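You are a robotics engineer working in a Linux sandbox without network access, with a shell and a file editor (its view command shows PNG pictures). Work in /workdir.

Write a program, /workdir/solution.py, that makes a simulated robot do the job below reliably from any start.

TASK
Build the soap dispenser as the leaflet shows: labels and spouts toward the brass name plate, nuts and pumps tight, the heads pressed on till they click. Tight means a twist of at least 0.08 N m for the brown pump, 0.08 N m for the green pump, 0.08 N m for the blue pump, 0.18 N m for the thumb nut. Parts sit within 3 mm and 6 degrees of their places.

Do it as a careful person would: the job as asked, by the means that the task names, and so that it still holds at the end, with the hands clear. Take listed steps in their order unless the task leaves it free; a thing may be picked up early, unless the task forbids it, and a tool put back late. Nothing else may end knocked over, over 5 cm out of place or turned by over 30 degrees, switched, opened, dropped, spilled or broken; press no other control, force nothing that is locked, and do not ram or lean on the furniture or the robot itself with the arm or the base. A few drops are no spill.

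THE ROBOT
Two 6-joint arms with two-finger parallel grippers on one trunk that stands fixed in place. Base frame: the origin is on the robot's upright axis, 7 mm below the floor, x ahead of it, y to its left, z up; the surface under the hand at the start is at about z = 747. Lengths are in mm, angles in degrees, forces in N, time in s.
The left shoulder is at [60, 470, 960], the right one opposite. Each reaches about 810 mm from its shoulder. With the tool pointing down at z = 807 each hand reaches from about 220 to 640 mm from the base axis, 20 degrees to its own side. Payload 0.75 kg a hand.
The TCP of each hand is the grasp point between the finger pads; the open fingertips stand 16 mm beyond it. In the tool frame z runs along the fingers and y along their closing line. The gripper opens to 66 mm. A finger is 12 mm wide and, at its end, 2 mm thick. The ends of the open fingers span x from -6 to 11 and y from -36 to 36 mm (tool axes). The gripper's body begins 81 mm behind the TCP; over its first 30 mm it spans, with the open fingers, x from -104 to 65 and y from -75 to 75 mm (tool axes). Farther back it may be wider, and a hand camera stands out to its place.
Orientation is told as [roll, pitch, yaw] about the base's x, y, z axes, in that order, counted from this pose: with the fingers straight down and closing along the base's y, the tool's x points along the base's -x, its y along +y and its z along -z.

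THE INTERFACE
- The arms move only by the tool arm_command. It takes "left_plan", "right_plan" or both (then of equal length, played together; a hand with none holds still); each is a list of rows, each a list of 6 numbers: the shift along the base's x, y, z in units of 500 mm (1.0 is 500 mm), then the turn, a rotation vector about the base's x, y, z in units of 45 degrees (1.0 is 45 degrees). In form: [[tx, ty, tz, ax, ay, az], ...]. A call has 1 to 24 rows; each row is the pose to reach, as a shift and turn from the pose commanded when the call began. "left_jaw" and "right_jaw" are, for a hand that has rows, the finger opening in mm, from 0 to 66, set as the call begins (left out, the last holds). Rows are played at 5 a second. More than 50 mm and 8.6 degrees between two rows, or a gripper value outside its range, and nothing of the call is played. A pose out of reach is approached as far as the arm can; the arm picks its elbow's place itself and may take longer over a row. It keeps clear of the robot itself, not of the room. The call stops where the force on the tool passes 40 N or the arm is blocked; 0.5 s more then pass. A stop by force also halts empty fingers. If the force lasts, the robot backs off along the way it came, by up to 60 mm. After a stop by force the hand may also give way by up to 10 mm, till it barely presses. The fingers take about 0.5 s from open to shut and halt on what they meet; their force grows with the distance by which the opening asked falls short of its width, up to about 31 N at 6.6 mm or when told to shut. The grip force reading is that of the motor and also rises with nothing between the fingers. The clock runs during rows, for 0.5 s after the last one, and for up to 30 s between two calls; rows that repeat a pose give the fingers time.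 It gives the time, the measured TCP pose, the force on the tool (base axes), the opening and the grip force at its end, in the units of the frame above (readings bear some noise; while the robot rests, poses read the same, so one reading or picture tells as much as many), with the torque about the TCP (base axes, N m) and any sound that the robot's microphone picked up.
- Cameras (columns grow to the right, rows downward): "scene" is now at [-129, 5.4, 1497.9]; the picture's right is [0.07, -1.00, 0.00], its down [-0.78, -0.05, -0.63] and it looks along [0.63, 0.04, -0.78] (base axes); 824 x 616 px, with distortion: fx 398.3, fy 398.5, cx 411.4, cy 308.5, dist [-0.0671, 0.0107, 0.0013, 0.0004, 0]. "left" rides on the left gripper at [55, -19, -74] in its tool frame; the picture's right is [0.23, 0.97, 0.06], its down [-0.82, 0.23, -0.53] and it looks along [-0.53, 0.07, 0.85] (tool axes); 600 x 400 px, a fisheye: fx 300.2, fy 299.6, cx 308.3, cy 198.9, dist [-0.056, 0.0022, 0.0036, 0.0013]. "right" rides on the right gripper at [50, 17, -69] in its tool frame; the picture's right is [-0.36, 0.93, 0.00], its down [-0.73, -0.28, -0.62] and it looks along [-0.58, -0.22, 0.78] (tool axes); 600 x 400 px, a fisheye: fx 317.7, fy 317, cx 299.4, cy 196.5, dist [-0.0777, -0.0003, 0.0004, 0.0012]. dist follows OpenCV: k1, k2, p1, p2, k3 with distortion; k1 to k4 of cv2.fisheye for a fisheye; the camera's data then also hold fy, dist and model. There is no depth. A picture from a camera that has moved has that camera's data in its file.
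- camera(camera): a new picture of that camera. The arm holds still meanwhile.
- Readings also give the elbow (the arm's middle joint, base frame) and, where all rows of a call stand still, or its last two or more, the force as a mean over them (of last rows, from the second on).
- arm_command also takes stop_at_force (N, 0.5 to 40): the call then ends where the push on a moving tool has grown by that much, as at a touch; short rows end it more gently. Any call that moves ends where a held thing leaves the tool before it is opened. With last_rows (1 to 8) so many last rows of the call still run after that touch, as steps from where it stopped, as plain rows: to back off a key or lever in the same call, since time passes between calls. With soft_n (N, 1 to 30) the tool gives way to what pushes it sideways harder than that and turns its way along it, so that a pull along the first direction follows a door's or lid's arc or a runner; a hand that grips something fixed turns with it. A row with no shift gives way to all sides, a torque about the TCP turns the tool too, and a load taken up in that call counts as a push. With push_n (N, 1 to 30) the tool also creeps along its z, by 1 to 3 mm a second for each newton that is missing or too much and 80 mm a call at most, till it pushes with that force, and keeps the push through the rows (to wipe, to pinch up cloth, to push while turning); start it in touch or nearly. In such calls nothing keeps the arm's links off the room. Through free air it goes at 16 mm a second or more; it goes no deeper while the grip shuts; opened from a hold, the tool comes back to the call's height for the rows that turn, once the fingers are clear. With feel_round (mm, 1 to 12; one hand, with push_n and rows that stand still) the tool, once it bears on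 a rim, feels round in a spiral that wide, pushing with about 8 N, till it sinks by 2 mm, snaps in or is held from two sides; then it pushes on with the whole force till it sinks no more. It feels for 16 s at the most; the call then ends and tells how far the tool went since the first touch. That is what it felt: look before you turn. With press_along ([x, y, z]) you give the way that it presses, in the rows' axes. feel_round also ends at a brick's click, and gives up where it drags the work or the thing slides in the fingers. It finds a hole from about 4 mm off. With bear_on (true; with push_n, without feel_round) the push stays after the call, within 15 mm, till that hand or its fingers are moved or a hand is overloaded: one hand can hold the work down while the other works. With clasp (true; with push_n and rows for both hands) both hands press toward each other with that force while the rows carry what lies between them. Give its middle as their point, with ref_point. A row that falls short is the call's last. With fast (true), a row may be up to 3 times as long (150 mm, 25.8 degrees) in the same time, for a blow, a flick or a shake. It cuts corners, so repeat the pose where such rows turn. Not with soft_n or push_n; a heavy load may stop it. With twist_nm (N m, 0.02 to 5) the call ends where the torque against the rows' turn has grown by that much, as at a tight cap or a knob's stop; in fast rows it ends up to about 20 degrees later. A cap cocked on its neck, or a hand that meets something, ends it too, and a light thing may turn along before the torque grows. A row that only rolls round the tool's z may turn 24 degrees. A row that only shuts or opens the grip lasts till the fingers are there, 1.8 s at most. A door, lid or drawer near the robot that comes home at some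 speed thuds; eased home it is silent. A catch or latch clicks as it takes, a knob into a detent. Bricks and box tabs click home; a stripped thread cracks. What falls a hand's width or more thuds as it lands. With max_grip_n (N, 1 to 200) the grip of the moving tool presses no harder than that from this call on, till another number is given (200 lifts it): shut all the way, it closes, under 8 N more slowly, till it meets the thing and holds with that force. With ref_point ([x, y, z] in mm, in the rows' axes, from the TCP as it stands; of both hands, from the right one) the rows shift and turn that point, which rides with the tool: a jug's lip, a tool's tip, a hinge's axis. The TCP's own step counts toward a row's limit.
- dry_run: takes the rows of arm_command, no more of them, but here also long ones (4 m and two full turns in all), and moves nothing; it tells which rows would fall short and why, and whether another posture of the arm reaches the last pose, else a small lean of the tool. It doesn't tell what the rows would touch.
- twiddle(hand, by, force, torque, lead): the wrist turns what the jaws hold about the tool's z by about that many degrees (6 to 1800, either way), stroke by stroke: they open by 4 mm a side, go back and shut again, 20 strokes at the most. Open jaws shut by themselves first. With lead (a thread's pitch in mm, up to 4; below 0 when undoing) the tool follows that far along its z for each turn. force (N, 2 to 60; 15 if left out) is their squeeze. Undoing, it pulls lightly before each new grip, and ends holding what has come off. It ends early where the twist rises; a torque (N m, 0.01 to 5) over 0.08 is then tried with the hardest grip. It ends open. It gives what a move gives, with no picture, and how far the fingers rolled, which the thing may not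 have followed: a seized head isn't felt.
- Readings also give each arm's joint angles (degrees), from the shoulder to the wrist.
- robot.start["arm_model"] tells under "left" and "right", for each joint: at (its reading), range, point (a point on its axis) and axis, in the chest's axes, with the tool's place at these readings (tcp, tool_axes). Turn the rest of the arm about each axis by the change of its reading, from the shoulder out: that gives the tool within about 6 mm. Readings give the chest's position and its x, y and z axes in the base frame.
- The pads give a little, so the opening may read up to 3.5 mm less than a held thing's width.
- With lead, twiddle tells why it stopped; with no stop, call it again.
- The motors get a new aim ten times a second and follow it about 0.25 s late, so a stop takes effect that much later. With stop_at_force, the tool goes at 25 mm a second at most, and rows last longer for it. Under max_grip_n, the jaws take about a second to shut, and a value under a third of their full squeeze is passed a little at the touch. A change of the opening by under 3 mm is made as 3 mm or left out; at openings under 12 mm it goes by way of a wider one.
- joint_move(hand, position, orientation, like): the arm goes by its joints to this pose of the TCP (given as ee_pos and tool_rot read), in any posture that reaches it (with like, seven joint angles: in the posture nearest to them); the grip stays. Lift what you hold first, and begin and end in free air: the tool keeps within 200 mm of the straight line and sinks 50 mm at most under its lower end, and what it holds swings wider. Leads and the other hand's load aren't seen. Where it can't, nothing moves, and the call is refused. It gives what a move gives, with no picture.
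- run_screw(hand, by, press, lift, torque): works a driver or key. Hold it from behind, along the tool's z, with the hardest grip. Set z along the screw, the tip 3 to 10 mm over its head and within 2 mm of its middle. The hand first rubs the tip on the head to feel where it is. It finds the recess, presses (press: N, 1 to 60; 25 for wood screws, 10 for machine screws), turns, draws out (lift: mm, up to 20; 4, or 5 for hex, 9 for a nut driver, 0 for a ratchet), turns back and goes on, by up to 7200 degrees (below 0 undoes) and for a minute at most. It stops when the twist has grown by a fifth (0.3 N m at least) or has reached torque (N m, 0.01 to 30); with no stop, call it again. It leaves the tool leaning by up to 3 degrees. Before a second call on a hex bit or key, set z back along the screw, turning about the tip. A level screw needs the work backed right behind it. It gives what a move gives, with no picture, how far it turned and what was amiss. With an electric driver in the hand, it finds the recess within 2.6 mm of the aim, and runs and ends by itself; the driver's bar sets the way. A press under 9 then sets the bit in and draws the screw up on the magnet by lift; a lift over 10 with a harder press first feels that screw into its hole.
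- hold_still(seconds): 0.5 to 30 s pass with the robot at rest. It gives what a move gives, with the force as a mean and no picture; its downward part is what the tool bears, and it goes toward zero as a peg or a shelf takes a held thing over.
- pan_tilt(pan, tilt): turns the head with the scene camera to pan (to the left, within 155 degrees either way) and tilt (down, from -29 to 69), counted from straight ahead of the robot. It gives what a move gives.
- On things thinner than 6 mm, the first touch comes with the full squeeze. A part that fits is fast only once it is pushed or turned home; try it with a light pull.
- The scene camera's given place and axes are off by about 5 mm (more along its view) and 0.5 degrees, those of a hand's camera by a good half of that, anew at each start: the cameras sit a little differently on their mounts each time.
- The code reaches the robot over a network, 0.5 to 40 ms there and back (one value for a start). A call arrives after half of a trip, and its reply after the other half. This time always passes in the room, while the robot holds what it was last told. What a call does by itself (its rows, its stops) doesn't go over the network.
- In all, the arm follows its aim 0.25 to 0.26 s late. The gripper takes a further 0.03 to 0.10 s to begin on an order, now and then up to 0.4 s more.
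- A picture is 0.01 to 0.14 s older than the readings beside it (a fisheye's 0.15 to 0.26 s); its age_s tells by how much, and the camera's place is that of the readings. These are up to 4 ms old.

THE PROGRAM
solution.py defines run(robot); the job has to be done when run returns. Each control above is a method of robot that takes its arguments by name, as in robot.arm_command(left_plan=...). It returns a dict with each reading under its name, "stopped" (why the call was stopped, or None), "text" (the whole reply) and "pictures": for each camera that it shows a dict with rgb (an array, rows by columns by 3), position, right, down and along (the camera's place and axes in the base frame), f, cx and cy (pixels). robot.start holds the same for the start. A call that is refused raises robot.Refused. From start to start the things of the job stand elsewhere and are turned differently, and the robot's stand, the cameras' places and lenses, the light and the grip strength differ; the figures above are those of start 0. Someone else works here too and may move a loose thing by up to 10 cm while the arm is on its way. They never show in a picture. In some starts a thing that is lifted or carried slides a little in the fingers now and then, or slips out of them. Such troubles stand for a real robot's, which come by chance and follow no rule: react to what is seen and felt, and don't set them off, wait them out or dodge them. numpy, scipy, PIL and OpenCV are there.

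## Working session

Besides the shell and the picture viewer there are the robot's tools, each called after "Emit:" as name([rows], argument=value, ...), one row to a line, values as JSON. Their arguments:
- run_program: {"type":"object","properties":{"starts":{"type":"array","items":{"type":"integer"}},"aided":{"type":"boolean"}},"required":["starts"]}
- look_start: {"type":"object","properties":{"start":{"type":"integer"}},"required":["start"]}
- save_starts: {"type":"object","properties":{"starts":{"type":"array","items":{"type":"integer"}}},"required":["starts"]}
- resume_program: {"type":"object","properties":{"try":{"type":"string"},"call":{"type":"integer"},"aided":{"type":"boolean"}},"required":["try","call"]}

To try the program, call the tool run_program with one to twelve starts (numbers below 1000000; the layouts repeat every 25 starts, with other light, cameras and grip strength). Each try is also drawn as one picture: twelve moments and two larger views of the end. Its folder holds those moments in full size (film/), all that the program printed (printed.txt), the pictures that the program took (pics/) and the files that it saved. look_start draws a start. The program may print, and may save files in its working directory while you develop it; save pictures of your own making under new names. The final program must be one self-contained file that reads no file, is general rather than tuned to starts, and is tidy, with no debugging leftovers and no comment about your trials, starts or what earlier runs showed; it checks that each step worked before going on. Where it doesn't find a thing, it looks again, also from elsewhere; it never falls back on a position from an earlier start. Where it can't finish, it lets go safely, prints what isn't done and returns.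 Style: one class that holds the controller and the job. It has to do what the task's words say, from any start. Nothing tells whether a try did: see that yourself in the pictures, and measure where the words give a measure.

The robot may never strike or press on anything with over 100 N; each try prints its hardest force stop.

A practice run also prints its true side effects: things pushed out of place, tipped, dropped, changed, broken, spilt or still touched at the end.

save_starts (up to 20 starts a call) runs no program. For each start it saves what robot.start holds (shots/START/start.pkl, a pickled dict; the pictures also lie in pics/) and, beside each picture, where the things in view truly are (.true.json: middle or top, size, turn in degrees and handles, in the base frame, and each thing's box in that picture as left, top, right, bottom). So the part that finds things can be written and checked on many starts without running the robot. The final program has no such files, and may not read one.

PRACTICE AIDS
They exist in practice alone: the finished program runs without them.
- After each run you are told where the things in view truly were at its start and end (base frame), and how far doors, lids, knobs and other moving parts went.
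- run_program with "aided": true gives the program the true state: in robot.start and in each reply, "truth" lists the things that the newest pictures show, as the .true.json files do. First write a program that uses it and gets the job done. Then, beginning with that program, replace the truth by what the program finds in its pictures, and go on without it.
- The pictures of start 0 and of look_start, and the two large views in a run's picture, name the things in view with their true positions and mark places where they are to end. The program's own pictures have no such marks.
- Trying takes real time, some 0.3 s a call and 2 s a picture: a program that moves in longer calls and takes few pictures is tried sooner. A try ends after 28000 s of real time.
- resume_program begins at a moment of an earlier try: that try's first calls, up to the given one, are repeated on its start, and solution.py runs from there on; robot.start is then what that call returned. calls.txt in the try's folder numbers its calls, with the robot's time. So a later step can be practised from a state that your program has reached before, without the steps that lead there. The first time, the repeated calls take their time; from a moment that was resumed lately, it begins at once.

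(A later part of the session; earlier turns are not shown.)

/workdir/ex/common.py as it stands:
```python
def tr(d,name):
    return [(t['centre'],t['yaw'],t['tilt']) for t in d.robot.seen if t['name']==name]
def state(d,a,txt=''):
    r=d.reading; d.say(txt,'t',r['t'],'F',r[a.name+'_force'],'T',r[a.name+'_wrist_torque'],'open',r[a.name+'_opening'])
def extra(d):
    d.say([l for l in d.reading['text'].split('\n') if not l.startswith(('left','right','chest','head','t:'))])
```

```bash
cd /workdir && ls && wc -l src/* && cat build.sh mk.sh && cat src/00* src/10* src/20*
```

```text
__pycache__
build.sh
cams.py
crop.py
dev
drop.sh
dry.sh
e
ex
lg
lq
main.py
mk.sh
mont.py
pics
pt
runs
shots
show.sh
sm
solution.py
src
start0
tab.py
v
   179 src/10_geometry.py
   237 src/20_shapes.py
   336 src/30_vision.py
   125 src/40_hand.py
   165 src/50_state.py
   230 src/55_seeing.py
   166 src/60_moving.py
   100 src/65_finding.py
   310 src/70_handling.py
   421 src/80_job.py
  2269 total
#!/bin/bash
cd /workdir && cat src/[0-9]*.py > main.py
#!/bin/bash
# mk.sh experiment.py [checkpoint.pkl]
cd /workdir && ./build.sh && { sed '/^def run(robot):/,$d' main.py; cat dev/wrap.py; echo "RESUME = '$2'"; cat ex/common.py $1; } > solution.py && python -m py_compile solution.py
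[ -n "$2" ] && python -c "import pickle;print('call',pickle.load(open('$2','rb'))[0])"
true
"""Builds the soap dispenser: bottles, lock bar, thumb nuts, pumps and heads.

The parts are found by colour and fitted by their edges. One Kalman filter holds their poses
together with the errors of the arms and cameras, and every picture refines it. Each part is
looked at before it is gripped, in the hand, and in its place.

Lengths are in mm and angles in degrees. A pose is a 4x4 matrix, a step is a shift and a
rotation vector. Most helpers also take stacks of them.
"""
from functools import reduce
from types import SimpleNamespace as Record

import cv2
import numpy as np
from scipy.spatial import ConvexHull
from scipy.spatial.transform import Rotation

X, Y, Z = np.eye(3)
ROOM = np.eye(4)
DOWN = np.diag([-1.0, 1.0, -1.0, 1.0])


def without(things, others):
    return [thing for thing in things if thing.name not in [other.name for other in others]]


def altered(record, **changes):
    return Record(**{**vars(record), **changes})


# Geometry

def length(vector):
    return np.linalg.norm(vector, axis=-1)


def unit(vector):
    return vector / np.maximum(length(vector), 1e-9)[..., None]


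def shift(position):
    pose = np.tile(np.eye(4), np.shape(position)[:-1] + (1, 1))
    pose[..., :3, 3] = position
    return pose


def turn(axis, angle=1.0):
    vector = np.radians(axis * np.asarray(angle, float)[..., None])
    size = length(vector)[..., None, None]
    skew = np.cross(np.eye(3), unit(vector)[..., None, :])
    pose = shift(0 * vector)
    pose[..., :3, :3] += np.sin(size) * skew + (1 - np.cos(size)) * skew @ skew
    return pose


def invert(pose):
    return np.linalg.inv(pose)


def carry(pose, points):
    """Points of the pose's own frame, in the frame that holds the pose."""
    points = np.asarray(points, float)
    origin = pose[..., :3, 3] if points.ndim == 1 else pose[..., None, :3, 3]
    return points @ np.swapaxes(pose[..., :3, :3], -1, -2) + origin


def nudge(pose, step):
    step = np.asarray(step, float)
    moved = turn(step[..., 3:]) @ pose
    moved[..., :3, 3] = pose[..., :3, 3] + step[..., :3]
    return moved


def gap(goal, pose):
    """The step that nudges the pose to the goal."""
    rotation = Rotation.from_matrix(goal[:3, :3] @ pose[:3, :3].T)
    return np.r_[goal[:3, 3] - pose[:3, 3], rotation.as_rotvec(degrees=True)]


def leverage(parent, pose, pivot):
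    """Turns a step of a pose within its parent into a step about a pivot in the room."""
    axes = parent[:3, :3]
    matrix = np.kron(np.eye(2), axes)
    matrix[:3, 3:] = np.radians(np.cross(axes.T, pivot - carry(parent, pose[:3, 3]))).T
    return matrix


def heading(vector):
    return np.degrees(np.arctan2(vector[..., 1], vector[..., 0]))


def slant(vector):
    """Angle between a unit vector and straight up."""
    return np.degrees(np.arccos(np.clip(vector[..., 2], -1, 1)))


def grid(*axes):
    return np.stack(np.meshgrid(*axes, indexing="ij"), -1).reshape(-1, len(axes)).astype(float)


# Arm kinematics, in the shoulder's frame. The joints are waist, shoulder, elbow, forearm roll,
# wrist bend and wrist roll; with all of them at zero the arm points straight up.

UPPER_ARM, FOREARM, HAND = 305.9, 300.0, 199.7
LOWEST = np.array([-120, -50, 17, -165, 16, -165])
HIGHEST = np.array([120, 80, 148, 165, 119, 165])
GIVE = np.array([0.3, 0.2, 0.2, 1.5, 1, 3])  # degrees for a newton metre


def forward(joints):
    """Elbow, wrist centre and tool pose."""
    waist, shoulder, elbow, roll, bend, spin = np.moveaxis(joints, -1, 0)
    upper = turn(Z, waist) @ turn(Y, shoulder) @ shift(Z * UPPER_ARM)
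    fore = upper @ turn(Y, elbow) @ shift(Z * FOREARM)
    tool = fore @ turn(Z, roll) @ turn(Y, bend) @ turn(Z, spin) @ shift(Z * HAND)
    return upper[..., :3, 3], fore[..., :3, 3], tool


def inverse(tool):
    """Joints for a tool pose, with the elbow up and the wrist bent forward."""
    wrist = carry(tool, -Z * HAND)
    span = length(wrist)
    cosine = (span ** 2 - UPPER_ARM ** 2 - FOREARM ** 2) / (2 * UPPER_ARM * FOREARM)
    elbow = np.arccos(np.clip(cosine, -1, 1))
    inner = np.arctan2(FOREARM * np.sin(elbow), UPPER_ARM + FOREARM * np.cos(elbow))
    waist, elbow = heading(wrist), np.degrees(elbow)
    shoulder = slant(unit(wrist)) - np.degrees(inner)
    hand = turn(Y, -shoulder - elbow) @ turn(Z, -waist) @ tool
    along, back = hand[..., :3, 2], hand[..., 2, :3] * (-1, 1, 1)
    return np.stack([waist, shoulder, elbow, heading(along), slant(along), heading(back)], -1)


def jacobian(joints):
    """The tool's step for a degree of each joint."""
    poses = forward(joints + 0.01 * np.eye(7, 6))[2]
    return np.array([gap(pose, poses[6]) for pose in poses[:6]]).T / 0.01


def headroom(joints):
    """How far the joints are from their limits; negative beyond them."""
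    return np.minimum(joints - LOWEST, HIGHEST - joints).min(-1)


def through(corners):
    """A path through these postures, in steps that each fit into one row."""
    path = [corners[0]]
    for start, end in zip(corners, corners[1:]):
        poses = forward(np.linspace(start, end, 5))[2]
        steps = np.array([gap(*pair) for pair in zip(poses[1:], poses)]).reshape(4, 2, 3)
        count = int(np.ceil(4 * np.max(length(steps) / (38, 6.5))))
        path += list(np.linspace(start, end, count + 1)[1:])
    return np.array(path + [corners[-1]])


def refined(path, times):
    """The same path in so many times as many steps."""
    steps = np.linspace(path[:-1], path[1:], times, endpoint=False, axis=1)
    return np.concatenate([*steps, path[-1:]])


def friction(joints):
    """Half the dead band of each joint's drive, and the lead that makes up for its sag."""
    elbow, wrist, tool = forward(joints)
    spans = np.array([elbow, wrist - elbow, tool[:3, 3] - wrist]) @ turn(Z, joints[0])[:3, 0]
    upper, lower = np.array([[18.6, 11.25, 3.5], [0, 11.25, 3.5]]) @ spans / 1000
    band = np.array([0.14, 0.05 + 0.11 * abs(upper), 0.22, 0.15, 0.15, 0.06])
    return band, np.array([0, -0.14 * upper, -0.2 * lower, 0, 0, 0])


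def give(joints, force):
    """How far the joints have to be aimed ahead for the tool to push with this force."""
    return GIVE * np.degrees(force @ jacobian(joints)[:3]) / 1000


def commanded(joints, lag):
    """The pose that has to be commanded for the joints to trail it by this lag."""
    return forward(joints + lag + friction(joints)[1])[2]


# Shapes. A shape has edge samples for fitting, skin samples for colour, and convex solids
# (rows of planes, negative inside) for hiding and for collisions.

SILHOUETTE, CREASE, OPENING, FLANK = range(4)
TABLE, LABEL, PALE, SLATE, BLACK, BRASS, WOOD, BROWN, GREEN, BLUE = range(10)
SIDES = 12


def shape(edges=(), skin=(), solids=()):
    return Record(edges=np.vstack([np.zeros((0, 15)), *edges]),
                  skin=np.vstack([np.zeros((0, 8)), *skin]),
                  solids=np.reshape(solids, (-1, SIDES + 2, 4)))


def join(*parts):
    return shape([part.edges for part in parts], [part.skin for part in parts],
                 np.concatenate([part.solids for part in parts]))


def moved(body, pose):
    edges, skin, rotation = body.edges.copy(), body.skin.copy(), pose[:3, :3].T
    edges[:, :12] = (edges[:, :12].reshape(-1, 3) @ rotation).reshape(-1, 12)
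    skin[:, :6] = (skin[:, :6].reshape(-1, 3) @ rotation).reshape(-1, 6)
    edges[:, :3] += pose[:3, 3]
    skin[:, :3] += pose[:3, 3]
    return shape([edges], [skin], placed(body.solids, pose))


def placed(solids, pose, grow=0.0):
    return solids @ invert(pose) - (0, 0, 0, grow)


def thinned(body, count):
    """The same shape with about that many samples of each sort."""
    def pick(samples):
        golden = np.arange(len(samples)) * 0.618034 % 1
        return samples[golden * len(samples) < count]
    return shape([pick(body.edges)], [pick(body.skin)], body.solids)


def rows(points, *columns):
    return np.hstack([points] + [np.ones((len(points), 1)) * np.reshape(column, (-1, width))
                                 for column, width in columns])


def spread(start, end, spacing):
    """Evenly spread values or points between two ends, and their true spacing."""
    start, end = np.asarray(start, float), np.asarray(end, float)
    size = np.linalg.norm(end - start)
    count = max(2, round(size / spacing))
    return np.linspace(start, end, 2 * count + 1)[1::2], size / count


def edge(start, end, face, other, radius=0, kind=CREASE):
    """A straight edge between two faces. A rounded one is given by its axis."""
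    along = np.subtract(end, start)
    points, spacing = spread(start, end, 1.5 + length(along) / 40)
    return shape([rows(points, (unit(along), 3), (face, 3), (other, 3),
                       ((radius, kind, spacing), 3))])


def circle(count):
    return turn(Z, spread(0, 360, 360 / count)[0])[:, :3, 0]


def rim(centre, radius, up=1, rounding=0, kind=SILHOUETTE):
    outward = circle(int(8 + 2 * radius))
    points = centre + outward * (radius - rounding) - Z * up * rounding
    return shape([rows(points, (np.cross(Z, outward), 3), (Z * up, 3), (outward, 3),
                       ((rounding, kind, 2 * np.pi * radius / len(points)), 3))])


def ring(height, radius, slopes=(0, 90)):
    """A circular edge between two faces that slope so steeply."""
    body = rim(Z * height, radius)
    body.edges[:, 6:12] = np.hstack([Z * np.cos(slope) + body.edges[:, 9:12] * np.sin(slope)
                                     for slope in np.radians(slopes)])
    return body


def crease(*where):
    """A ring where both its faces show, which counts little from afar."""
    return shape([ring(*where).edges * np.repeat([1, -1, 1, 1 / 3], [6, 3, 5, 1])])


def solid(normals, points):
    planes = np.c_[normals, -np.sum(np.multiply(normals, points), -1)]
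    return shape(solids=np.resize(planes, (SIDES + 2, 4)))


def block(low, high, paint, rounding=0, kind=CREASE):
    ends = np.array([low, high], float)
    core = ends + [[rounding], [-rounding]]
    parts = [solid(np.r_[-np.eye(3), np.eye(3)],
                   np.repeat(ends + [[0.3 * rounding], [-0.3 * rounding]], 3, 0))]
    for axis in range(3):
        one, two = (axis + 1) % 3, (axis + 2) % 3
        for near, far in grid((0, 1), (0, 1)).astype(int):
            line = core.copy()
            line[:, one], line[:, two] = core[near, one], core[far, two]
            parts.append(edge(*line, np.eye(3)[one] * (2 * near - 1),
                              np.eye(3)[two] * (2 * far - 1), rounding, kind))
        for side in (0, 1):
            ticks = [spread(*span, 3 + np.ptp(span) / 22)[0] for span in ends.T]
            ticks[axis] = [ends[side, axis]]
            points = grid(*ticks)
            area = np.ptp(ends[:, one]) * np.ptp(ends[:, two]) / len(points)
            parts.append(shape(skin=[rows(points, (np.eye(3)[axis] * (2 * side - 1), 3),
                                          ((area, paint), 2))]))
    return join(*parts)


def rod(x, low, high, radius, paint, rounding=0, kind=SILHOUETTE):
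    """An upright cylinder on the x axis."""
    foot, top, outward = np.array([x, 0, low]), np.array([x, 0, high]), circle(SIDES)
    levels, spacing = spread(foot, top, 3 + (high - low) / 22)
    wall = (levels[:, None] + outward * radius).reshape(-1, 3)
    cap = np.vstack([outward * radius * 0.4, outward * radius * 0.8])
    skin = [rows(wall, (np.tile(outward, (len(levels), 1)), 3),
                 ((2 * np.pi * radius * spacing / SIDES, paint), 2))]
    skin += [rows(centre + cap, (Z * up, 3), ((np.pi * radius ** 2 / len(cap), paint), 2))
             for centre, up in ((foot, -1), (top, 1))]
    inset = 0.97 * radius - 0.3 * rounding
    return join(shape(skin=skin),
                solid(np.r_[outward, [-Z, Z]],
                      np.r_[foot + outward * inset, [foot, top - 0.3 * rounding * Z]]),
                *[edge(foot, top - Z * rounding, X, Y, side * radius, FLANK) for side in (-1, 1)],
                rim(top, radius, 1, rounding, kind), rim(foot, radius, -1))


def knob(foot, height, radius, chamfer, ribs, paint):
    """A cylinder with a chamfer round its top, and ribs that stand out from its wall."""
    wall = rod(0, foot, height - chamfer, radius + ribs, paint).edges
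    top = height, radius - chamfer, (0, 45)
    return join(bare(rod(0, 0, height, radius, paint, 2 * chamfer)), ring(*top), crease(*top),
                ring(height - chamfer, radius, (45, 90)), shape([wall[wall[:, 2] < height - chamfer]]))


def bore(radius):
    """A dark hole in the underside."""
    skin = rows(circle(SIDES) * radius / 3, (-Z, 3), ((np.pi * radius ** 2 / SIDES, BLACK), 2))
    return join(shape(skin=[skin]), rim(0 * Z, radius, -1, kind=OPENING))


def repaint(body, low, high, paint):
    points = body.skin[:, :3]
    body.skin[np.all((points >= low) & (points <= high), -1), 7] = paint
    return body


def bare(body):
    return shape(skin=[body.skin], solids=body.solids)


def finger(side):
    """A wedge on its root, counted from its half of the opening."""
    tip = np.array([[-1.4, 0, 16], [8.6, 0, 16], [8.6, 1.7, 16], [-1.4, 1.7, 16]]) * (1, side, 1)
    root = np.c_[[-16.4, 16.9, 16.9, -16.4], side * np.repeat([4.14, 20.2], 2), [-26] * 4]
    faces = side * unit(np.cross(np.roll(tip, -1, 0) - tip, tip - root))
    low, high = sorted([side * 8, side * 33])
    parts = [solid(np.r_[faces, [Z, -Z]], np.r_[tip, [tip[0], root[0]]]),
             bare(block((-18, low, -75), (28, high, -27), BLACK))]
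    for k, share in enumerate((1.6, 0.85, 0.85, 0.85)):
        end = tip[k] + (root[k] - tip[k]) * share
        parts += [edge(tip[k], end, faces[k - 1], faces[k], kind=SILHOUETTE),
                  edge(tip[k], tip[(k + 1) % 4], faces[k], Z, kind=SILHOUETTE)]
    return join(*parts)


def make_base():
    body = block((-135, -39, 0), (135, 39, 35.5), SLATE)
    walls = [((-135, -39, 0), (135, 39, 12))]
    walls += [((-135, y, 0), (135, y + 14, 35.5)) for y in (-39, 25)]
    walls += [((x, -39, 0), (x + size, 39, 35.5))
              for x, size in ((-135, 48), (-37, 12), (25, 12), (87, 48))]
    body.solids = join(*[block(*wall, SLATE) for wall in walls]).solids
    parts = [repaint(body, (-40, -40, 9), (40, -38, 26), BRASS)]
    for x in POCKETS:
        repaint(body, (x - 25, -25, 35), (x + 25, 25, 36), BLACK)
        for across, along in ((X, Y), (-X, Y), (Y, X), (-Y, X)):
            middle = X * x + Z * 35.5 + across * 25
            parts.append(edge(middle - along * 25, middle + along * 25, Z, -across, kind=OPENING))
    for x in POSTS:
        parts += [rod(x, 35.5, 107.5, 6.9, PALE), bare(rod(x, 107.5, 122, 3, PALE))]
    return join(*parts)


def make_bottle(paint):
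    body = block((-23.1, -23.1, 0), (23.1, 23.1, 92.7), paint, 3, SILHOUETTE)
    return join(repaint(body, (-17, -24, 33), (17, -23, 82), LABEL),
                rod(0, 97, 122, 10.5, paint), rim(Z * 122, 8.4, kind=OPENING))


def make_bar():
    body = block((-132, -20, 0), (132, 20, 6), PALE, kind=SILHOUETTE)
    for x in POCKETS:
        body.skin = body.skin[length(body.skin[:, :2] - (x, 0)) > 14]
    return join(body, *[rim((x, 0, 6), 12.7, kind=OPENING) for x in POCKETS],
                *[rim((x, 0, 6), 3.9, kind=OPENING) for x in POSTS])


def make_pump(paint):
    return join(rod(0, 0, 18, 16.15, paint, 2.5), bare(rod(0, 18, 25, 8, paint)),
                rod(0, 25, 35.7, 4, PALE, 1.5), rod(0, -14, 0, 5.6, PALE),
                rod(0, -98, -19, 2, PALE),
                *[crease(*ring) for ring in ((18, 14.5), (18, 8), (25, 8), (35.7, 3))])


def make_head(paint):
    return join(knob(0.6, 20, 12.5, 1.8, 0, paint), bore(4.3),
                block((-3.9, -35.8, 12.3), (3.9, -11.5, 19.7), paint, 1.5, SILHOUETTE))


def make_nut():
    return join(knob(1.2, 16, 13, 1.5, 0.3, BRASS), bore(3.3))


def make_stand():
    parts = [block((-95, -24, 102.2), (95, 24, 110), WOOD)]
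    for x in (-89, 89):
        parts += [block((x - 5.7, -24, 11), (x + 5.7, 24, 102.2), WOOD),
                  block((x - 14, -45, 0), (x + 14, 45, 11.3), WOOD)]
    return join(*parts, *[rim((x, 0, 110), 8.3, kind=OPENING) for x in (-60, 0, 60)])


def make_leaflet():
    board = moved(block((-210, 0, 0), (210, 2, 303), PALE, kind=SILHOUETTE), turn(X, -29.2))
    return join(board, shape(solids=block((-205, 140, 0), (205, 190, 230), PALE).solids))


POCKETS, POSTS = (-62, 0, 62), (-116, 116)
FINGERS = {side: finger(side) for side in (-1, 1)}
TABLE_TOP = solid([Z], [-1.5 * Z]).solids
DECK = block((-400, -620, -66), (177, 620, 0), BLACK).solids
BAR_REST = block((-100, -62, -14), (100, 62, -5), WOOD).solids
STAND_PLACE = block((-103, -45, 0), (103, 45, 110), WOOD).solids
FINISHED = block((-135, -39, 0), (135, 39, 160), SLATE).solidscat: 'src/00*': No such file or directory
```

```bash
cd /workdir && cat src/30* src/40*
```

```text
# Pictures

def camera_pose(picture):
    left, _, right = np.linalg.svd(np.c_[picture["right"], picture["down"], picture["along"]])
    pose = shift(picture["position"])
    pose[:3, :3] = left @ right
    return pose


def make_view(picture):
    return Record(image=cv2.GaussianBlur(picture["rgb"].astype(np.float32), (0, 0), 0.7),
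                  focal=np.array([picture["f"], picture["fy"]]),
                  centre=np.array([picture["cx"], picture["cy"]]),
                  lens=np.array(picture["dist"], float), fisheye=picture["model"] == "fisheye",
                  pose=camera_pose(picture))


def project(view, points):
    local, k = carry(invert(view.pose), points), view.lens
    if view.fisheye:
        radius = np.maximum(length(local[..., :2]), 1e-9)
        angle = np.arctan2(radius, local[..., 2])
        bent = angle * np.polyval([*k[::-1], 1], np.minimum(angle ** 2, 2))
        return local[..., :2] * (bent / radius)[..., None] * view.focal + view.centre
    flat = local[..., :2] / np.maximum(local[..., 2:], 1)
    square = np.minimum(np.sum(flat ** 2, -1, keepdims=True), 2.5)
    bent = flat * (np.polyval([k[4], k[1], k[0], 1], square) + 2 * flat @ k[[[3], [2]]])
    return (bent + square * k[[3, 2]]) * view.focal + view.centre


def rays(view, pixels):
    matrix = np.r_[np.c_[np.diag(view.focal), view.centre], [Z]]
    undistort = cv2.fisheye.undistortPoints if view.fisheye else cv2.undistortPoints
    flat = undistort(np.reshape(pixels, (-1, 1, 2)).astype(float), matrix, view.lens)[:, 0]
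    return unit(np.c_[flat, np.ones(len(flat))]) @ view.pose[:3, :3].T


def inside(view, pixels):
    size = np.array(view.image.shape[1::-1])
    good = np.all((pixels > 3) & (pixels < size - 4), -1)
    return good & (length(pixels - size / 2) < 0.48 * size[0]) if view.fisheye else good


def sample(image, pixels):
    if not pixels.size:
        return np.zeros(pixels.shape[:-1] + image.shape[2:])
    where = pixels.reshape(-1, pixels.shape[-2], 2).astype(np.float32)
    values = cv2.remap(image, where, None, cv2.INTER_LINEAR)
    return values.reshape(pixels.shape[:-1] + image.shape[2:])


def cells(view, pixels):
    """Row and column of each pixel; those outside fall on the picture's blank border."""
    height, width = view.image.shape[:2]
    whole = np.clip(pixels + 0.5, 0, (width - 1, height - 1)).astype(int)
    return whole[..., 1], whole[..., 0]


def hidden(solids, eye, points):
    """Which points a solid hides from the eye."""
    planes = solids.reshape(-1, 4).astype(np.float32)
    start = (planes[:, :3] @ eye + planes[:, 3]).astype(np.float32)
    end = points.astype(np.float32) @ planes[:, :3].T + planes[:, 3]
    crossing = start / np.where(start == end, 1e-9, start - end)
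    enter = np.where(start > 0, np.where(end > 0, 2, crossing), 0)
    leave = np.where((start <= 0) & (end > 0), crossing, 1)
    size = (len(points), len(solids), SIDES + 2)
    return np.any(enter.reshape(size).max(-1) < leave.reshape(size).min(-1), -1)


def sight(view, solids, points, normals):
    """How well the view shows each point of a surface, from 0 to 1."""
    ray = view.pose[:3, 3] - points
    quality = np.clip(2 * np.sum(unit(ray) * normals, -1) - 0.4, 0, 1)
    quality *= np.minimum(view.focal[0] / length(ray), 1) * inside(view, project(view, points))
    quality[quality > 0] *= ~hidden(solids, view.pose[:3, 3], points[quality > 0])
    return quality


def outline(edges, eye):
    """Where the edge samples lie as seen from the eye, and which of them show."""
    point, along, face, other = np.split(edges[:, :12], 4, 1)
    radius, kind = edges[:, 12], edges[:, 13]
    ray = unit(eye - point)
    one, two = np.sum(face * ray, -1), np.sum(other * ray, -1)
    outward = unit(np.cross(along, ray))
    sign = np.where(kind == FLANK, 1, np.sign(np.sum((face + other) * outward, -1)))
    shows = np.select([kind == SILHOUETTE, kind == CREASE, kind == OPENING],
                      [one * two < 0, np.maximum(one, two) > 0, one > 0.08], True)
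    return point + outward * (sign * radius)[..., None], shows


def visible(view, body, pose, screens):
    """The samples of a body that show in the picture, past the solids in front of it."""
    eye = carry(invert(pose), view.pose[:3, 3])
    solids = np.r_[placed(body.solids, pose, -0.6), screens]

    def clear(points, shows):
        points = carry(pose, points)
        shows &= inside(view, project(view, points))
        shows[shows] = ~hidden(solids, view.pose[:3, 3], points[shows])
        return shows

    return shape([body.edges[clear(*outline(body.edges, eye))]],
                 [body.skin[clear(body.skin[:, :3], footprint(body.skin, eye) > 0)]])


def footprint(skin, eye):
    """The solid angle of each skin sample. Glancing faces mirror the room and count less."""
    ray = eye - skin[:, :3]
    facing = np.sum(unit(ray) * skin[:, 3:6], -1)
    return skin[:, 6] * np.maximum(facing - 0.25, 0) / np.sum(ray ** 2, -1)


def trace(view, edges, pose):
    """Edge samples in the room and in the picture, with their normals and weights there."""
    points = carry(pose, outline(edges, carry(invert(pose), view.pose[:3, 3]))[0])
    pixels = project(view, points)
    along = project(view, points + edges[:, 3:6] @ pose[:3, :3].T * 0.1) - pixels
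    weight = np.minimum(length(along) * edges[:, 14] * 10 / 4, 1)
    return points, pixels, unit(along[:, ::-1] * (-1, 1)), weight


def match(view, pixels, normals, reach):
    """How far the picture's edges lie along the normals, and how sure each one is."""
    offsets = np.arange(-np.ceil(2.5 * reach) - 2, np.ceil(2.5 * reach) + 2.1, 0.5)
    colours = sample(view.image, pixels[:, None] + normals[:, None] * offsets[:, None])
    slope = length(colours[:, 2:] - colours[:, :-2])
    before, middle, after = slope[:, :-2], slope[:, 1:-1], slope[:, 2:]
    fine = 0.25 * (before - after) / np.minimum(before - 2 * middle + after, -1e-6)
    places = offsets[2:-2] + np.clip(fine, -0.5, 0.5)
    votes = ((middle > before) & (middle >= after)) * (middle ** 2 / (middle ** 2 + 50)) ** 2
    votes = votes * np.sqrt(middle / 20) * np.exp(-0.5 * (places / reach) ** 2)
    total = votes.sum(-1)
    return np.sum(votes * places, -1) / (total + 1e-9), total / (total + 0.15)


def slopes(view, points, pixels, normals, pivot):
    """How far each edge moves along its normal for a step of its body about the pivot."""
    moved = project(view, points + 0.1 * np.eye(3)[:, None]) - pixels
    gradient = np.sum(moved * normals, -1).T * 10
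    return np.c_[gradient, np.radians(np.cross(points - pivot, gradient))]


# Colour. A tint is the log of red over green, of blue over green and of the brightness. The
# table's is counted from its own mean in each camera, and all others from the robot's grey deck,
# which takes out the light and the camera's cast. Each paint has a mean tint, a tolerance, and
# the paints that it can't be told from.

PAINTS = {
    TABLE: ((0, 0, -0.15), (0.025, 0.03, 0.25), [LABEL]),
    LABEL: ((0.05, -0.13, 0.92), (0.04, 0.07, 0.2), [TABLE, PALE]),
    PALE: ((0.02, -0.075, 0.97), (0.04, 0.07, 0.25), [LABEL]),
    SLATE: ((-0.015, -0.02, 0.17), (0.037, 0.065, 0.3), []),
    BLACK: ((0.02, -0.05, -0.83), (0.06, 0.1, 0.35), [SLATE]),
    BRASS: ((0.2, -0.72, 0.25), (0.055, 0.18, 0.55), []),
    WOOD: ((0.255, -0.39, 0.32), (0.055, 0.09, 0.35), [BROWN, BRASS]),
    BROWN: ((0.4, -0.42, 0.12), (0.11, 0.17, 0.35), [WOOD]),
    GREEN: ((-0.21, -0.33, 0.3), (0.11, 0.09, 0.35), []),
    BLUE: ((-0.24, 0.2, 0.27), (0.12, 0.13, 0.35), []),
}


def tints(colours):
    return np.log(colours + 4) @ np.float32([[1, 0, 1 / 3], [-1, -1, 1 / 3], [0, 1, 1 / 3]])


def appraise(view, table_tint, deck_contrast):
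    """Maps the evidence for each paint (-1 to 1) and for edges, by their doubled angle."""
    height, width = view.image.shape[:2]
    valid = inside(view, grid(range(height), range(width))[:, ::-1]).reshape(height, width)
    tint = np.moveaxis(tints(view.image) - np.float32(table_tint), -1, 0).copy()
    distance, view.paints = np.empty((2, len(PAINTS), height, width), np.float32)
    for paint, (mean, tolerances, _) in PAINTS.items():
        centres = np.float32(mean + deck_contrast * (paint != TABLE))
        distance[paint] = np.sqrt(sum(((channel - centre) / tolerance) ** 2 for
                                      channel, centre, tolerance in zip(tint, centres, tolerances)))
    for paint, (_, _, akin) in PAINTS.items():
        rivals = [other for other in PAINTS if other != paint and other not in akin]
        nearest = np.minimum(distance[rivals].min(0), 5)
        view.paints[paint] = np.clip(nearest - distance[paint], -1, 1) * valid
    glare = valid & (tint[2] > -0.35) & (distance[TABLE] > 2.5)
    view.paints[SLATE:] = np.maximum(view.paints[SLATE:], np.where(glare, 0.15, -1))
    across, down = cv2.Sobel(view.image, -1, 1, 0) / 8, cv2.Sobel(view.image, -1, 0, 1) / 8
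    power = np.sum(across ** 2 + down ** 2, -1) + 40
    grain = np.dstack([np.sum(down ** 2 - across ** 2, -1), -2 * np.sum(across * down, -1)])
    grain *= (valid / power)[..., None]
    view.grain = 0.6 * (cv2.GaussianBlur(grain, (0, 0), 0.8) + cv2.GaussianBlur(grain, (0, 0), 3))


def likeness(view, body, paint, poses):
    """How well the picture suits the body at each pose: in colour, border and edges."""
    points, shows = outline(body.edges, carry(invert(poses), view.pose[:3, 3])[..., None, :])
    pixels = project(view, carry(poses, points))
    along = project(view, carry(poses, points + body.edges[:, 3:6])) - pixels
    span, (u, v) = shows * length(along) * body.edges[:, 14], np.moveaxis(unit(along), -1, 0)
    grain = view.grain[cells(view, pixels)]
    edges = grain[..., 0] * (u * u - v * v) + grain[..., 1] * 2 * u * v
    one, other = (view.paints[paint][cells(view, pixels + np.stack([-v, u], -1) * side)]
                  for side in (-2.5, 2.5))
    return (0.3 * colouring(view, body, poses)
            + np.sum(span * (0.5 * edges + 0.1 * abs(one - other)), -1) / (span.sum(-1) + 1e-9))


def colouring(view, body, poses, paint=None):
    """The mean evidence for the skin's own paints, or for another one."""
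    area = footprint(body.skin, carry(invert(poses), view.pose[:3, 3])[..., None, :])
    where = cells(view, project(view, carry(poses, body.skin[:, :3])))
    evidence = view.paints[(paint or body.skin[:, 7].astype(int), *where)]
    return np.sum(area * evidence, -1) / (area.sum(-1) + 1e-12)


def climb(score, poses, jitter, random):
    """Improves the best of the poses by random steps, which the jitter matrix shapes."""
    scores = score(poses)
    for count, scale in zip((24, 16, 10, 6, 4, 3, 2, 2, 1), np.geomspace(1, 0.08, 9)):
        poses = poses[np.argsort(-scores)[:count]]
        steps = random.normal(0, scale, (len(poses), 12 + 80 // count, 6)) @ jitter
        steps[:, 0] = 0
        trials = nudge(poses[:, None], steps)
        scores = score(trials)
        poses, scores = trials[np.arange(len(poses)), scores.argmax(1)], scores.max(1)
    return poses[0]


def edge_pull(view, edges, pose, reach):
    """What the edges tell about a step of their body, allowing for the model's own errors."""
    points, pixels, normals, weight = trace(view, edges, pose)
    offsets, sure = match(view, pixels, normals, reach)
    rates = slopes(view, points, pixels, normals, pose[:3, 3])
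    weighted = rates.T * weight * sure / (0.6 * reach) ** 2
    ray = points.mean(0) - view.pose[:3, 3]
    size = 2 * length(points - points.mean(0)).mean() + 1
    errors = np.diag(np.repeat([0.1 + length(ray) / 1000, 10 / size], 3) ** 2)
    errors[:3, :3] += np.outer(ray, ray) * (0.5 * length(ray) / view.focal[0] / size) ** 2
    lever = leverage(ROOM, shift(points.mean(0)), pose[:3, 3])
    damping = np.linalg.inv(np.eye(6) + weighted @ rates @ lever @ errors @ lever.T)
    return damping @ weighted @ rates, damping @ weighted @ offsets


def fit_edges(view, body, pose, expected, doubt, screens, credit=0):
    """Draws a pose onto the picture's edges, held loosely to the expected one."""
    part = visible(view, body, pose, screens)
    if extent(view, part, pose) > 5:
        for reach in (2.5, 2, 1.5, 1.2, 1, 1, 1):
            weights, force = edge_pull(view, part.edges, pose, reach)
            pose = nudge(pose, np.linalg.solve(np.eye(6) + doubt @ weights,
                                               doubt @ force + gap(expected, pose)))
        part = visible(view, body, pose, screens)
    fit, seen = agreement(view, part, pose, credit), share(view, part, body, pose)
    return Record(pose=pose, part=part, fit=fit, share=seen,
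                  worth=fit * min(0.5 + seen, 1) * min(0.6 + extent(view, part, pose) / 100, 1))


def extent(view, body, pose):
    """The length of the edges in the picture, in stretches of four pixels."""
    return trace(view, body.edges, pose)[3].sum()


def agreement(view, body, pose, credit):
    """Near 1 where the visible samples find both their edges and, beyond the credit, their colour."""
    _, pixels, normals, weight = trace(view, body.edges, pose)
    if weight.sum() < 5:
        return 0
    across = np.c_[normals[:, 1] ** 2 - normals[:, 0] ** 2, -2 * normals.prod(-1)]
    aligned = np.sum(unit(view.grain[cells(view, pixels)]) * across, -1) > 0.5
    edges = np.average(match(view, pixels, normals, 0.8)[1] * aligned, weights=weight)
    return edges * np.clip(0.6 + colouring(view, body, pose), credit, 1)


def share(view, part, whole, pose):
    """How much of the side that faces the camera is in sight."""
    eye = carry(invert(pose), view.pose[:3, 3])
    return footprint(part.skin, eye).sum() / (footprint(whole.skin, eye).sum() + 1e-12)


def marking(view, thing, pose, screens):
    """Pixels that speak for the thing's mark at this pose; negative if against it.

    A label or plate is told by its paint, or by how its hue differs from the face around it.
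    A hole is told by being darker.
    """
    skin = thing.shape.skin
    face = skin[skin[:, 3:6] @ unit(skin[skin[:, 7] == thing.mark, 3:6].sum(0)) > 0.99]
    face = visible(view, shape(skin=[face], solids=thing.shape.solids), pose, screens).skin
    mark, around = face[face[:, 7] == thing.mark], face[face[:, 7] == thing.paint]
    if min(len(mark), len(around)) < 6:
        return 0
    seen = [np.median(tints(sample(view.image, project(view, carry(pose, part[:, :3])))), 0)
            for part in (mark, around)]
    expected = np.subtract(PAINTS[thing.mark][0], PAINTS[thing.paint][0]) * (1, 1, 0)
    expected = -Z if thing.mark == BLACK else expected
    contrast = (seen[0] - seen[1]) @ expected / (expected @ expected)
    area = footprint(mark, carry(invert(pose), view.pose[:3, 3])).sum() * view.focal.prod()
    return area * np.clip(4 * contrast - 1.2, colouring(view, shape(skin=[mark]), pose), 1)


def blank(view, bodies):
    """A copy of the view without the colour that these bodies account for."""
    mask = np.zeros(view.image.shape[:2], np.uint8)
    for body, pose, paint in bodies:
        skin = body.skin[body.skin[:, 7] == paint]
        points = carry(pose, skin[:, :3])
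        radii = 1.5 + 0.7 * np.sqrt(skin[:, 6]) * view.focal[0] / length(points - view.pose[:3, 3])
        for pixel, radius in zip(project(view, points).clip(-99, 9999).round(), radii):
            cv2.circle(mask, pixel.astype(int), int(radius), 1, -1)
    return altered(view, paints=np.where(mask, np.minimum(view.paints, 0), view.paints))


def in_area(thing, points):
    """Whether the thing may be at these points. The leaflet stands behind the work."""
    low, high = ((500, -600), (1100, 600)) if thing.kind == "leaflet" else ((165, -760), (950, 680))
    return np.all((points[..., :2] > low) & (points[..., :2] < high), -1)


def grazing(view, points):
    """Whether the camera sees these points from too far and low to tell what is there."""
    ray = view.pose[:3, 3] - points
    return length(ray[..., :2]) > 150 + 1.8 * ray[..., 2]


def guesses(view, thing, rests, yaws, screens, random):
    """Resting poses that each put some of the thing's paint on a pixel of that paint."""
    mask = view.paints[thing.paint] > 0.5
    if mask.sum() < 12:
        return np.zeros((0, 4, 4))
    _, blobs, stats, _ = cv2.connectedComponentsWithStats(mask.astype(np.uint8))
    odds = np.maximum(stats[blobs[mask], cv2.CC_STAT_AREA], 100) ** -0.3
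    ray = rays(view, random.choice(np.argwhere(mask)[:, ::-1], 12000, p=odds / odds.sum()))
    poses = turn(Z, random.uniform(*yaws, len(ray))) @ random.choice(rests, len(ray))
    spots = random.choice(thing.shape.skin[thing.shape.skin[:, 7] == thing.paint, :3], len(ray))
    spots, eye = carry(poses, spots[:, None])[:, 0], view.pose[:3, 3]
    hits = eye + ray * ((spots - eye)[:, 2] / np.minimum(ray[:, 2], -1e-3))[:, None]
    fine = np.flatnonzero(in_area(thing, hits) & ~grazing(view, hits))[:3000]
    fine = fine[~hidden(screens, eye, hits[fine])][:1500]
    return shift(hits[fine] - spots[fine]) @ poses[fine]


# The hand as balls (centre and radius) for collisions, and the ways to grip each part

FINGER_BALLS = np.array([(x, 1.2 + 0.27 * depth, 16 - depth, 1.9 + 0.19 * depth)
                         for depth in (2, 6, 11, 18, 26, 36)
                         for x in (-2 - 0.15 * depth, 3, 8.5)]
                        + [(x, 19, z, 16) for x in (-12, 14) for z in (-40, -60)])
PALM_BALLS = np.array([(x, y, -96, 21) for x in (-15, 6) for y in range(-60, 61, 20)]
                      + [(52, y, -80, 22) for y in (-18, 0, 18)]
                      + [(x, y, -114, 31) for x in (-55, -98) for y in (-9, 9)]
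                      + [(0, 0, z, 46) for z in (-130, -165, -200)])
TILTS, ROUND = np.arange(-153, 154, 9), np.arange(0, 360, 10)
STEEP, UPRIGHT = TILTS[abs(TILTS) < 60], TILTS[abs(TILTS) < 40]


def hand_balls(opening):
    balls = FINGER_BALLS + (0, opening / 2, 0, 0)
    return np.r_[balls, balls * (1, -1, 1, 1), PALM_BALLS]


def hull(thing, pose):
    """Balls on the edges of a thing at this pose."""
    points = carry(pose, thinned(thing.shape, 60).edges[:, :3])
    return np.c_[points, np.full(len(points), 3)]


def clearance(solids, points):
    """The distance of each point from the nearest solid."""
    flat = np.c_[points.reshape(-1, 3), np.ones(points.size // 3)].T.astype(np.float32)
    planes = np.swapaxes(solids, 0, 1).astype(np.float32)
    return reduce(np.maximum, (side @ flat for side in planes)).min(0).reshape(points.shape[:-1])


def strain(joints):
    """How awkward a posture is; endless beyond the joints' limits."""
    nearness = np.exp(np.minimum(np.maximum(LOWEST - joints, joints - HIGHEST), 0) / 7)
    cost = nearness.sum(-1) + (joints[..., 3] / 100) ** 2 + (joints[..., 5] / 400) ** 2
    return np.where(headroom(joints) < 0, np.inf, cost)


def grips(width, yaws, tilts, z, x=(0,), y=(0,), cost=0, leans=(0,), play=14, leeway=4,
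          final=False):
    """Tool poses that pinch a thing at these places.

    Only final grips are used to mount it. Those that keep the camera high aim best.
    """
    table = grid(x, y, z, yaws, leans, tilts)
    poses = (shift(table[:, :3]) @ turn(Z, table[:, 3]) @ turn(X, table[:, 4])
             @ turn(Y, table[:, 5]) @ DOWN @ shift((-3.5 * any(tilts), 0, -11)))
    return [Record(pose=pose, width=width, jaw=min(width + play, 66), leeway=leeway, final=final,
                   cost=cost + (row[2] != z[0]) / 4 + final * max(-row[5], 0) / 25)
            for pose, row in zip(poses, table)]


def across(limit, middle=0):
    """The yaws within a limit of the middle one, or of its opposite."""
    return ROUND[abs((ROUND - middle + 90) % 180 - 90) <= limit]


GRIPS = dict(
    stand=grips(48, across(0), STEEP, [104])
    + grips(11, across(0, 90), STEEP, [50, 40], (-89, 89), (-17, 17), 1),
    base=grips(12, across(0, 90), STEEP, [28], (-31, 31), (-6, 6))
    + grips(14, across(0), STEEP, [28], (-6, 6), (-32, 32)) + grips(14, ROUND, STEEP, [66], POSTS),
    bottle=grips(46, across(0), UPRIGHT, [77], final=True)
    + grips(46, ROUND[::9], TILTS, [77]) + grips(21, ROUND, STEEP, [110]),
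    bar=grips(40, across(0), UPRIGHT, [2.5, 6], final=True)
    + grips(40, across(0), UPRIGHT[::2], [4], (0, -20, 20), cost=3, leans=(-12, -6, 6, 12),
            play=8, final=True)
    + grips(40, across(0), STEEP, [6], (0, -30, 30)),
    nut=grips(26, ROUND, UPRIGHT[2:], [8], final=True) + grips(26, ROUND, TILTS, [8, 11, 5])
    + grips(16, ROUND, [9], [8], cost=1, leans=(-90, 90)),
    pump=grips(32, across(20), (-70, -60, -50, -40, 40, 50, 60, 70), [9], final=True)
    + grips(32, across(20), TILTS, [9]) + grips(8, across(10), TILTS, [31], cost=3),
    head=grips(25, across(30, 90), UPRIGHT[2:], [9], final=True)
    + grips(25, across(50, 90), TILTS, [10, 13])
    + grips(48, (-14, 14, 166, 194), TILTS, [15, 12], y=[-11.5], cost=2)
    + grips(20, ROUND, [9], [10], cost=2, leans=(-90, 90)))

# Where a part that no grip suits can still be pinched askew: x, z and the greatest width
HANDLES = dict(bottle=[(0, 20, 52), (0, 108, 28)], bar=[(x, 3, 48) for x in (-110, 0, 110)],
               nut=[(0, 8, 30)], pump=[(0, 9, 36)], head=[(0, 10, 30)])


# How each thing can rest, the usual way first, the turns that keep its outline, and the paint
# of the mark that tells these apart
RESTS = dict(stand=turn(X, (0, 101)), bottle=turn(Y, (0, 90)), pump=turn(Y, [90]),
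             nut=turn(Y, (0, 90)), head=turn(Y, (0, 90, 90, 180)) @ turn(Z, (0, 14, 166, 0)))
TWINS = dict(base=turn(Z, (0, 180)), stand=turn(Z, (0, 180)), bottle=turn(Z, ROUND[::9]),
             nut=np.array([ROOM, shift(16 * Z) @ turn(X, 180)]))
MARKS = dict(base=BRASS, bottle=LABEL, nut=BLACK)


def grounded(body, poses):
    """The poses raised or lowered till the body just touches the ground."""
    return shift(-Z * carry(poses, body.skin[:, :3]).min(-2)) @ poses


def departure(thing, pose, other):
    """The distance and the angle between two poses of a thing. A round one's spin is no matter."""
    step = gap(invert(other) @ pose, ROOM)
    return length(step[:3]), slant(other[:3, :3].T @ pose[:3, 2]) if thing.round else length(step[3:])


def fitting(gates, rise, yaws, rest, slip, depth=6.5, pitch=0, torque=0):
    """How a part goes in.

    It comes down from its rise and is let go at its rest, both counted from its seat. On the
    way it passes gates, each given by the height at which it meets a rim, the sideways
    tolerance there, and the level of the part's point that has to be on the axis. It is sunk
    into each by the depth. The slip is how far the part may have strayed from its grip.
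    """
    return Record(gates=[Record(entry=entry, tolerance=tolerance, tip=shift(Z * tip), depth=depth)
                         for entry, tolerance, tip in gates],
                  rise=rise, spins=turn(Z, yaws), rest=rest, slip=slip, pitch=pitch, torque=torque)


FITTINGS = dict(
    bottle=fitting([(23.5, 0.8, 0)], 135, [0], 0, 12),
    bar=fitting([(26.5, 0.8, 0), (14.5, 0.7, 0)], 50, [0, 180], 0, 12),
    nut=fitting([(8.5, 0.7, 0)], 50, ROUND[::3], 6.8, 4.5, 4.5, pitch=1, torque=0.18),
    pump=fitting([(112, 2.5, -98), (91, 4, -98), (28, 1.2, -14), (14, 1, 0)], 135, ROUND, 6, 10,
                 pitch=3, torque=0.08),
    head=fitting([(10.5, 0.6, 0)], 55, [0], 5, 5, 4))
```

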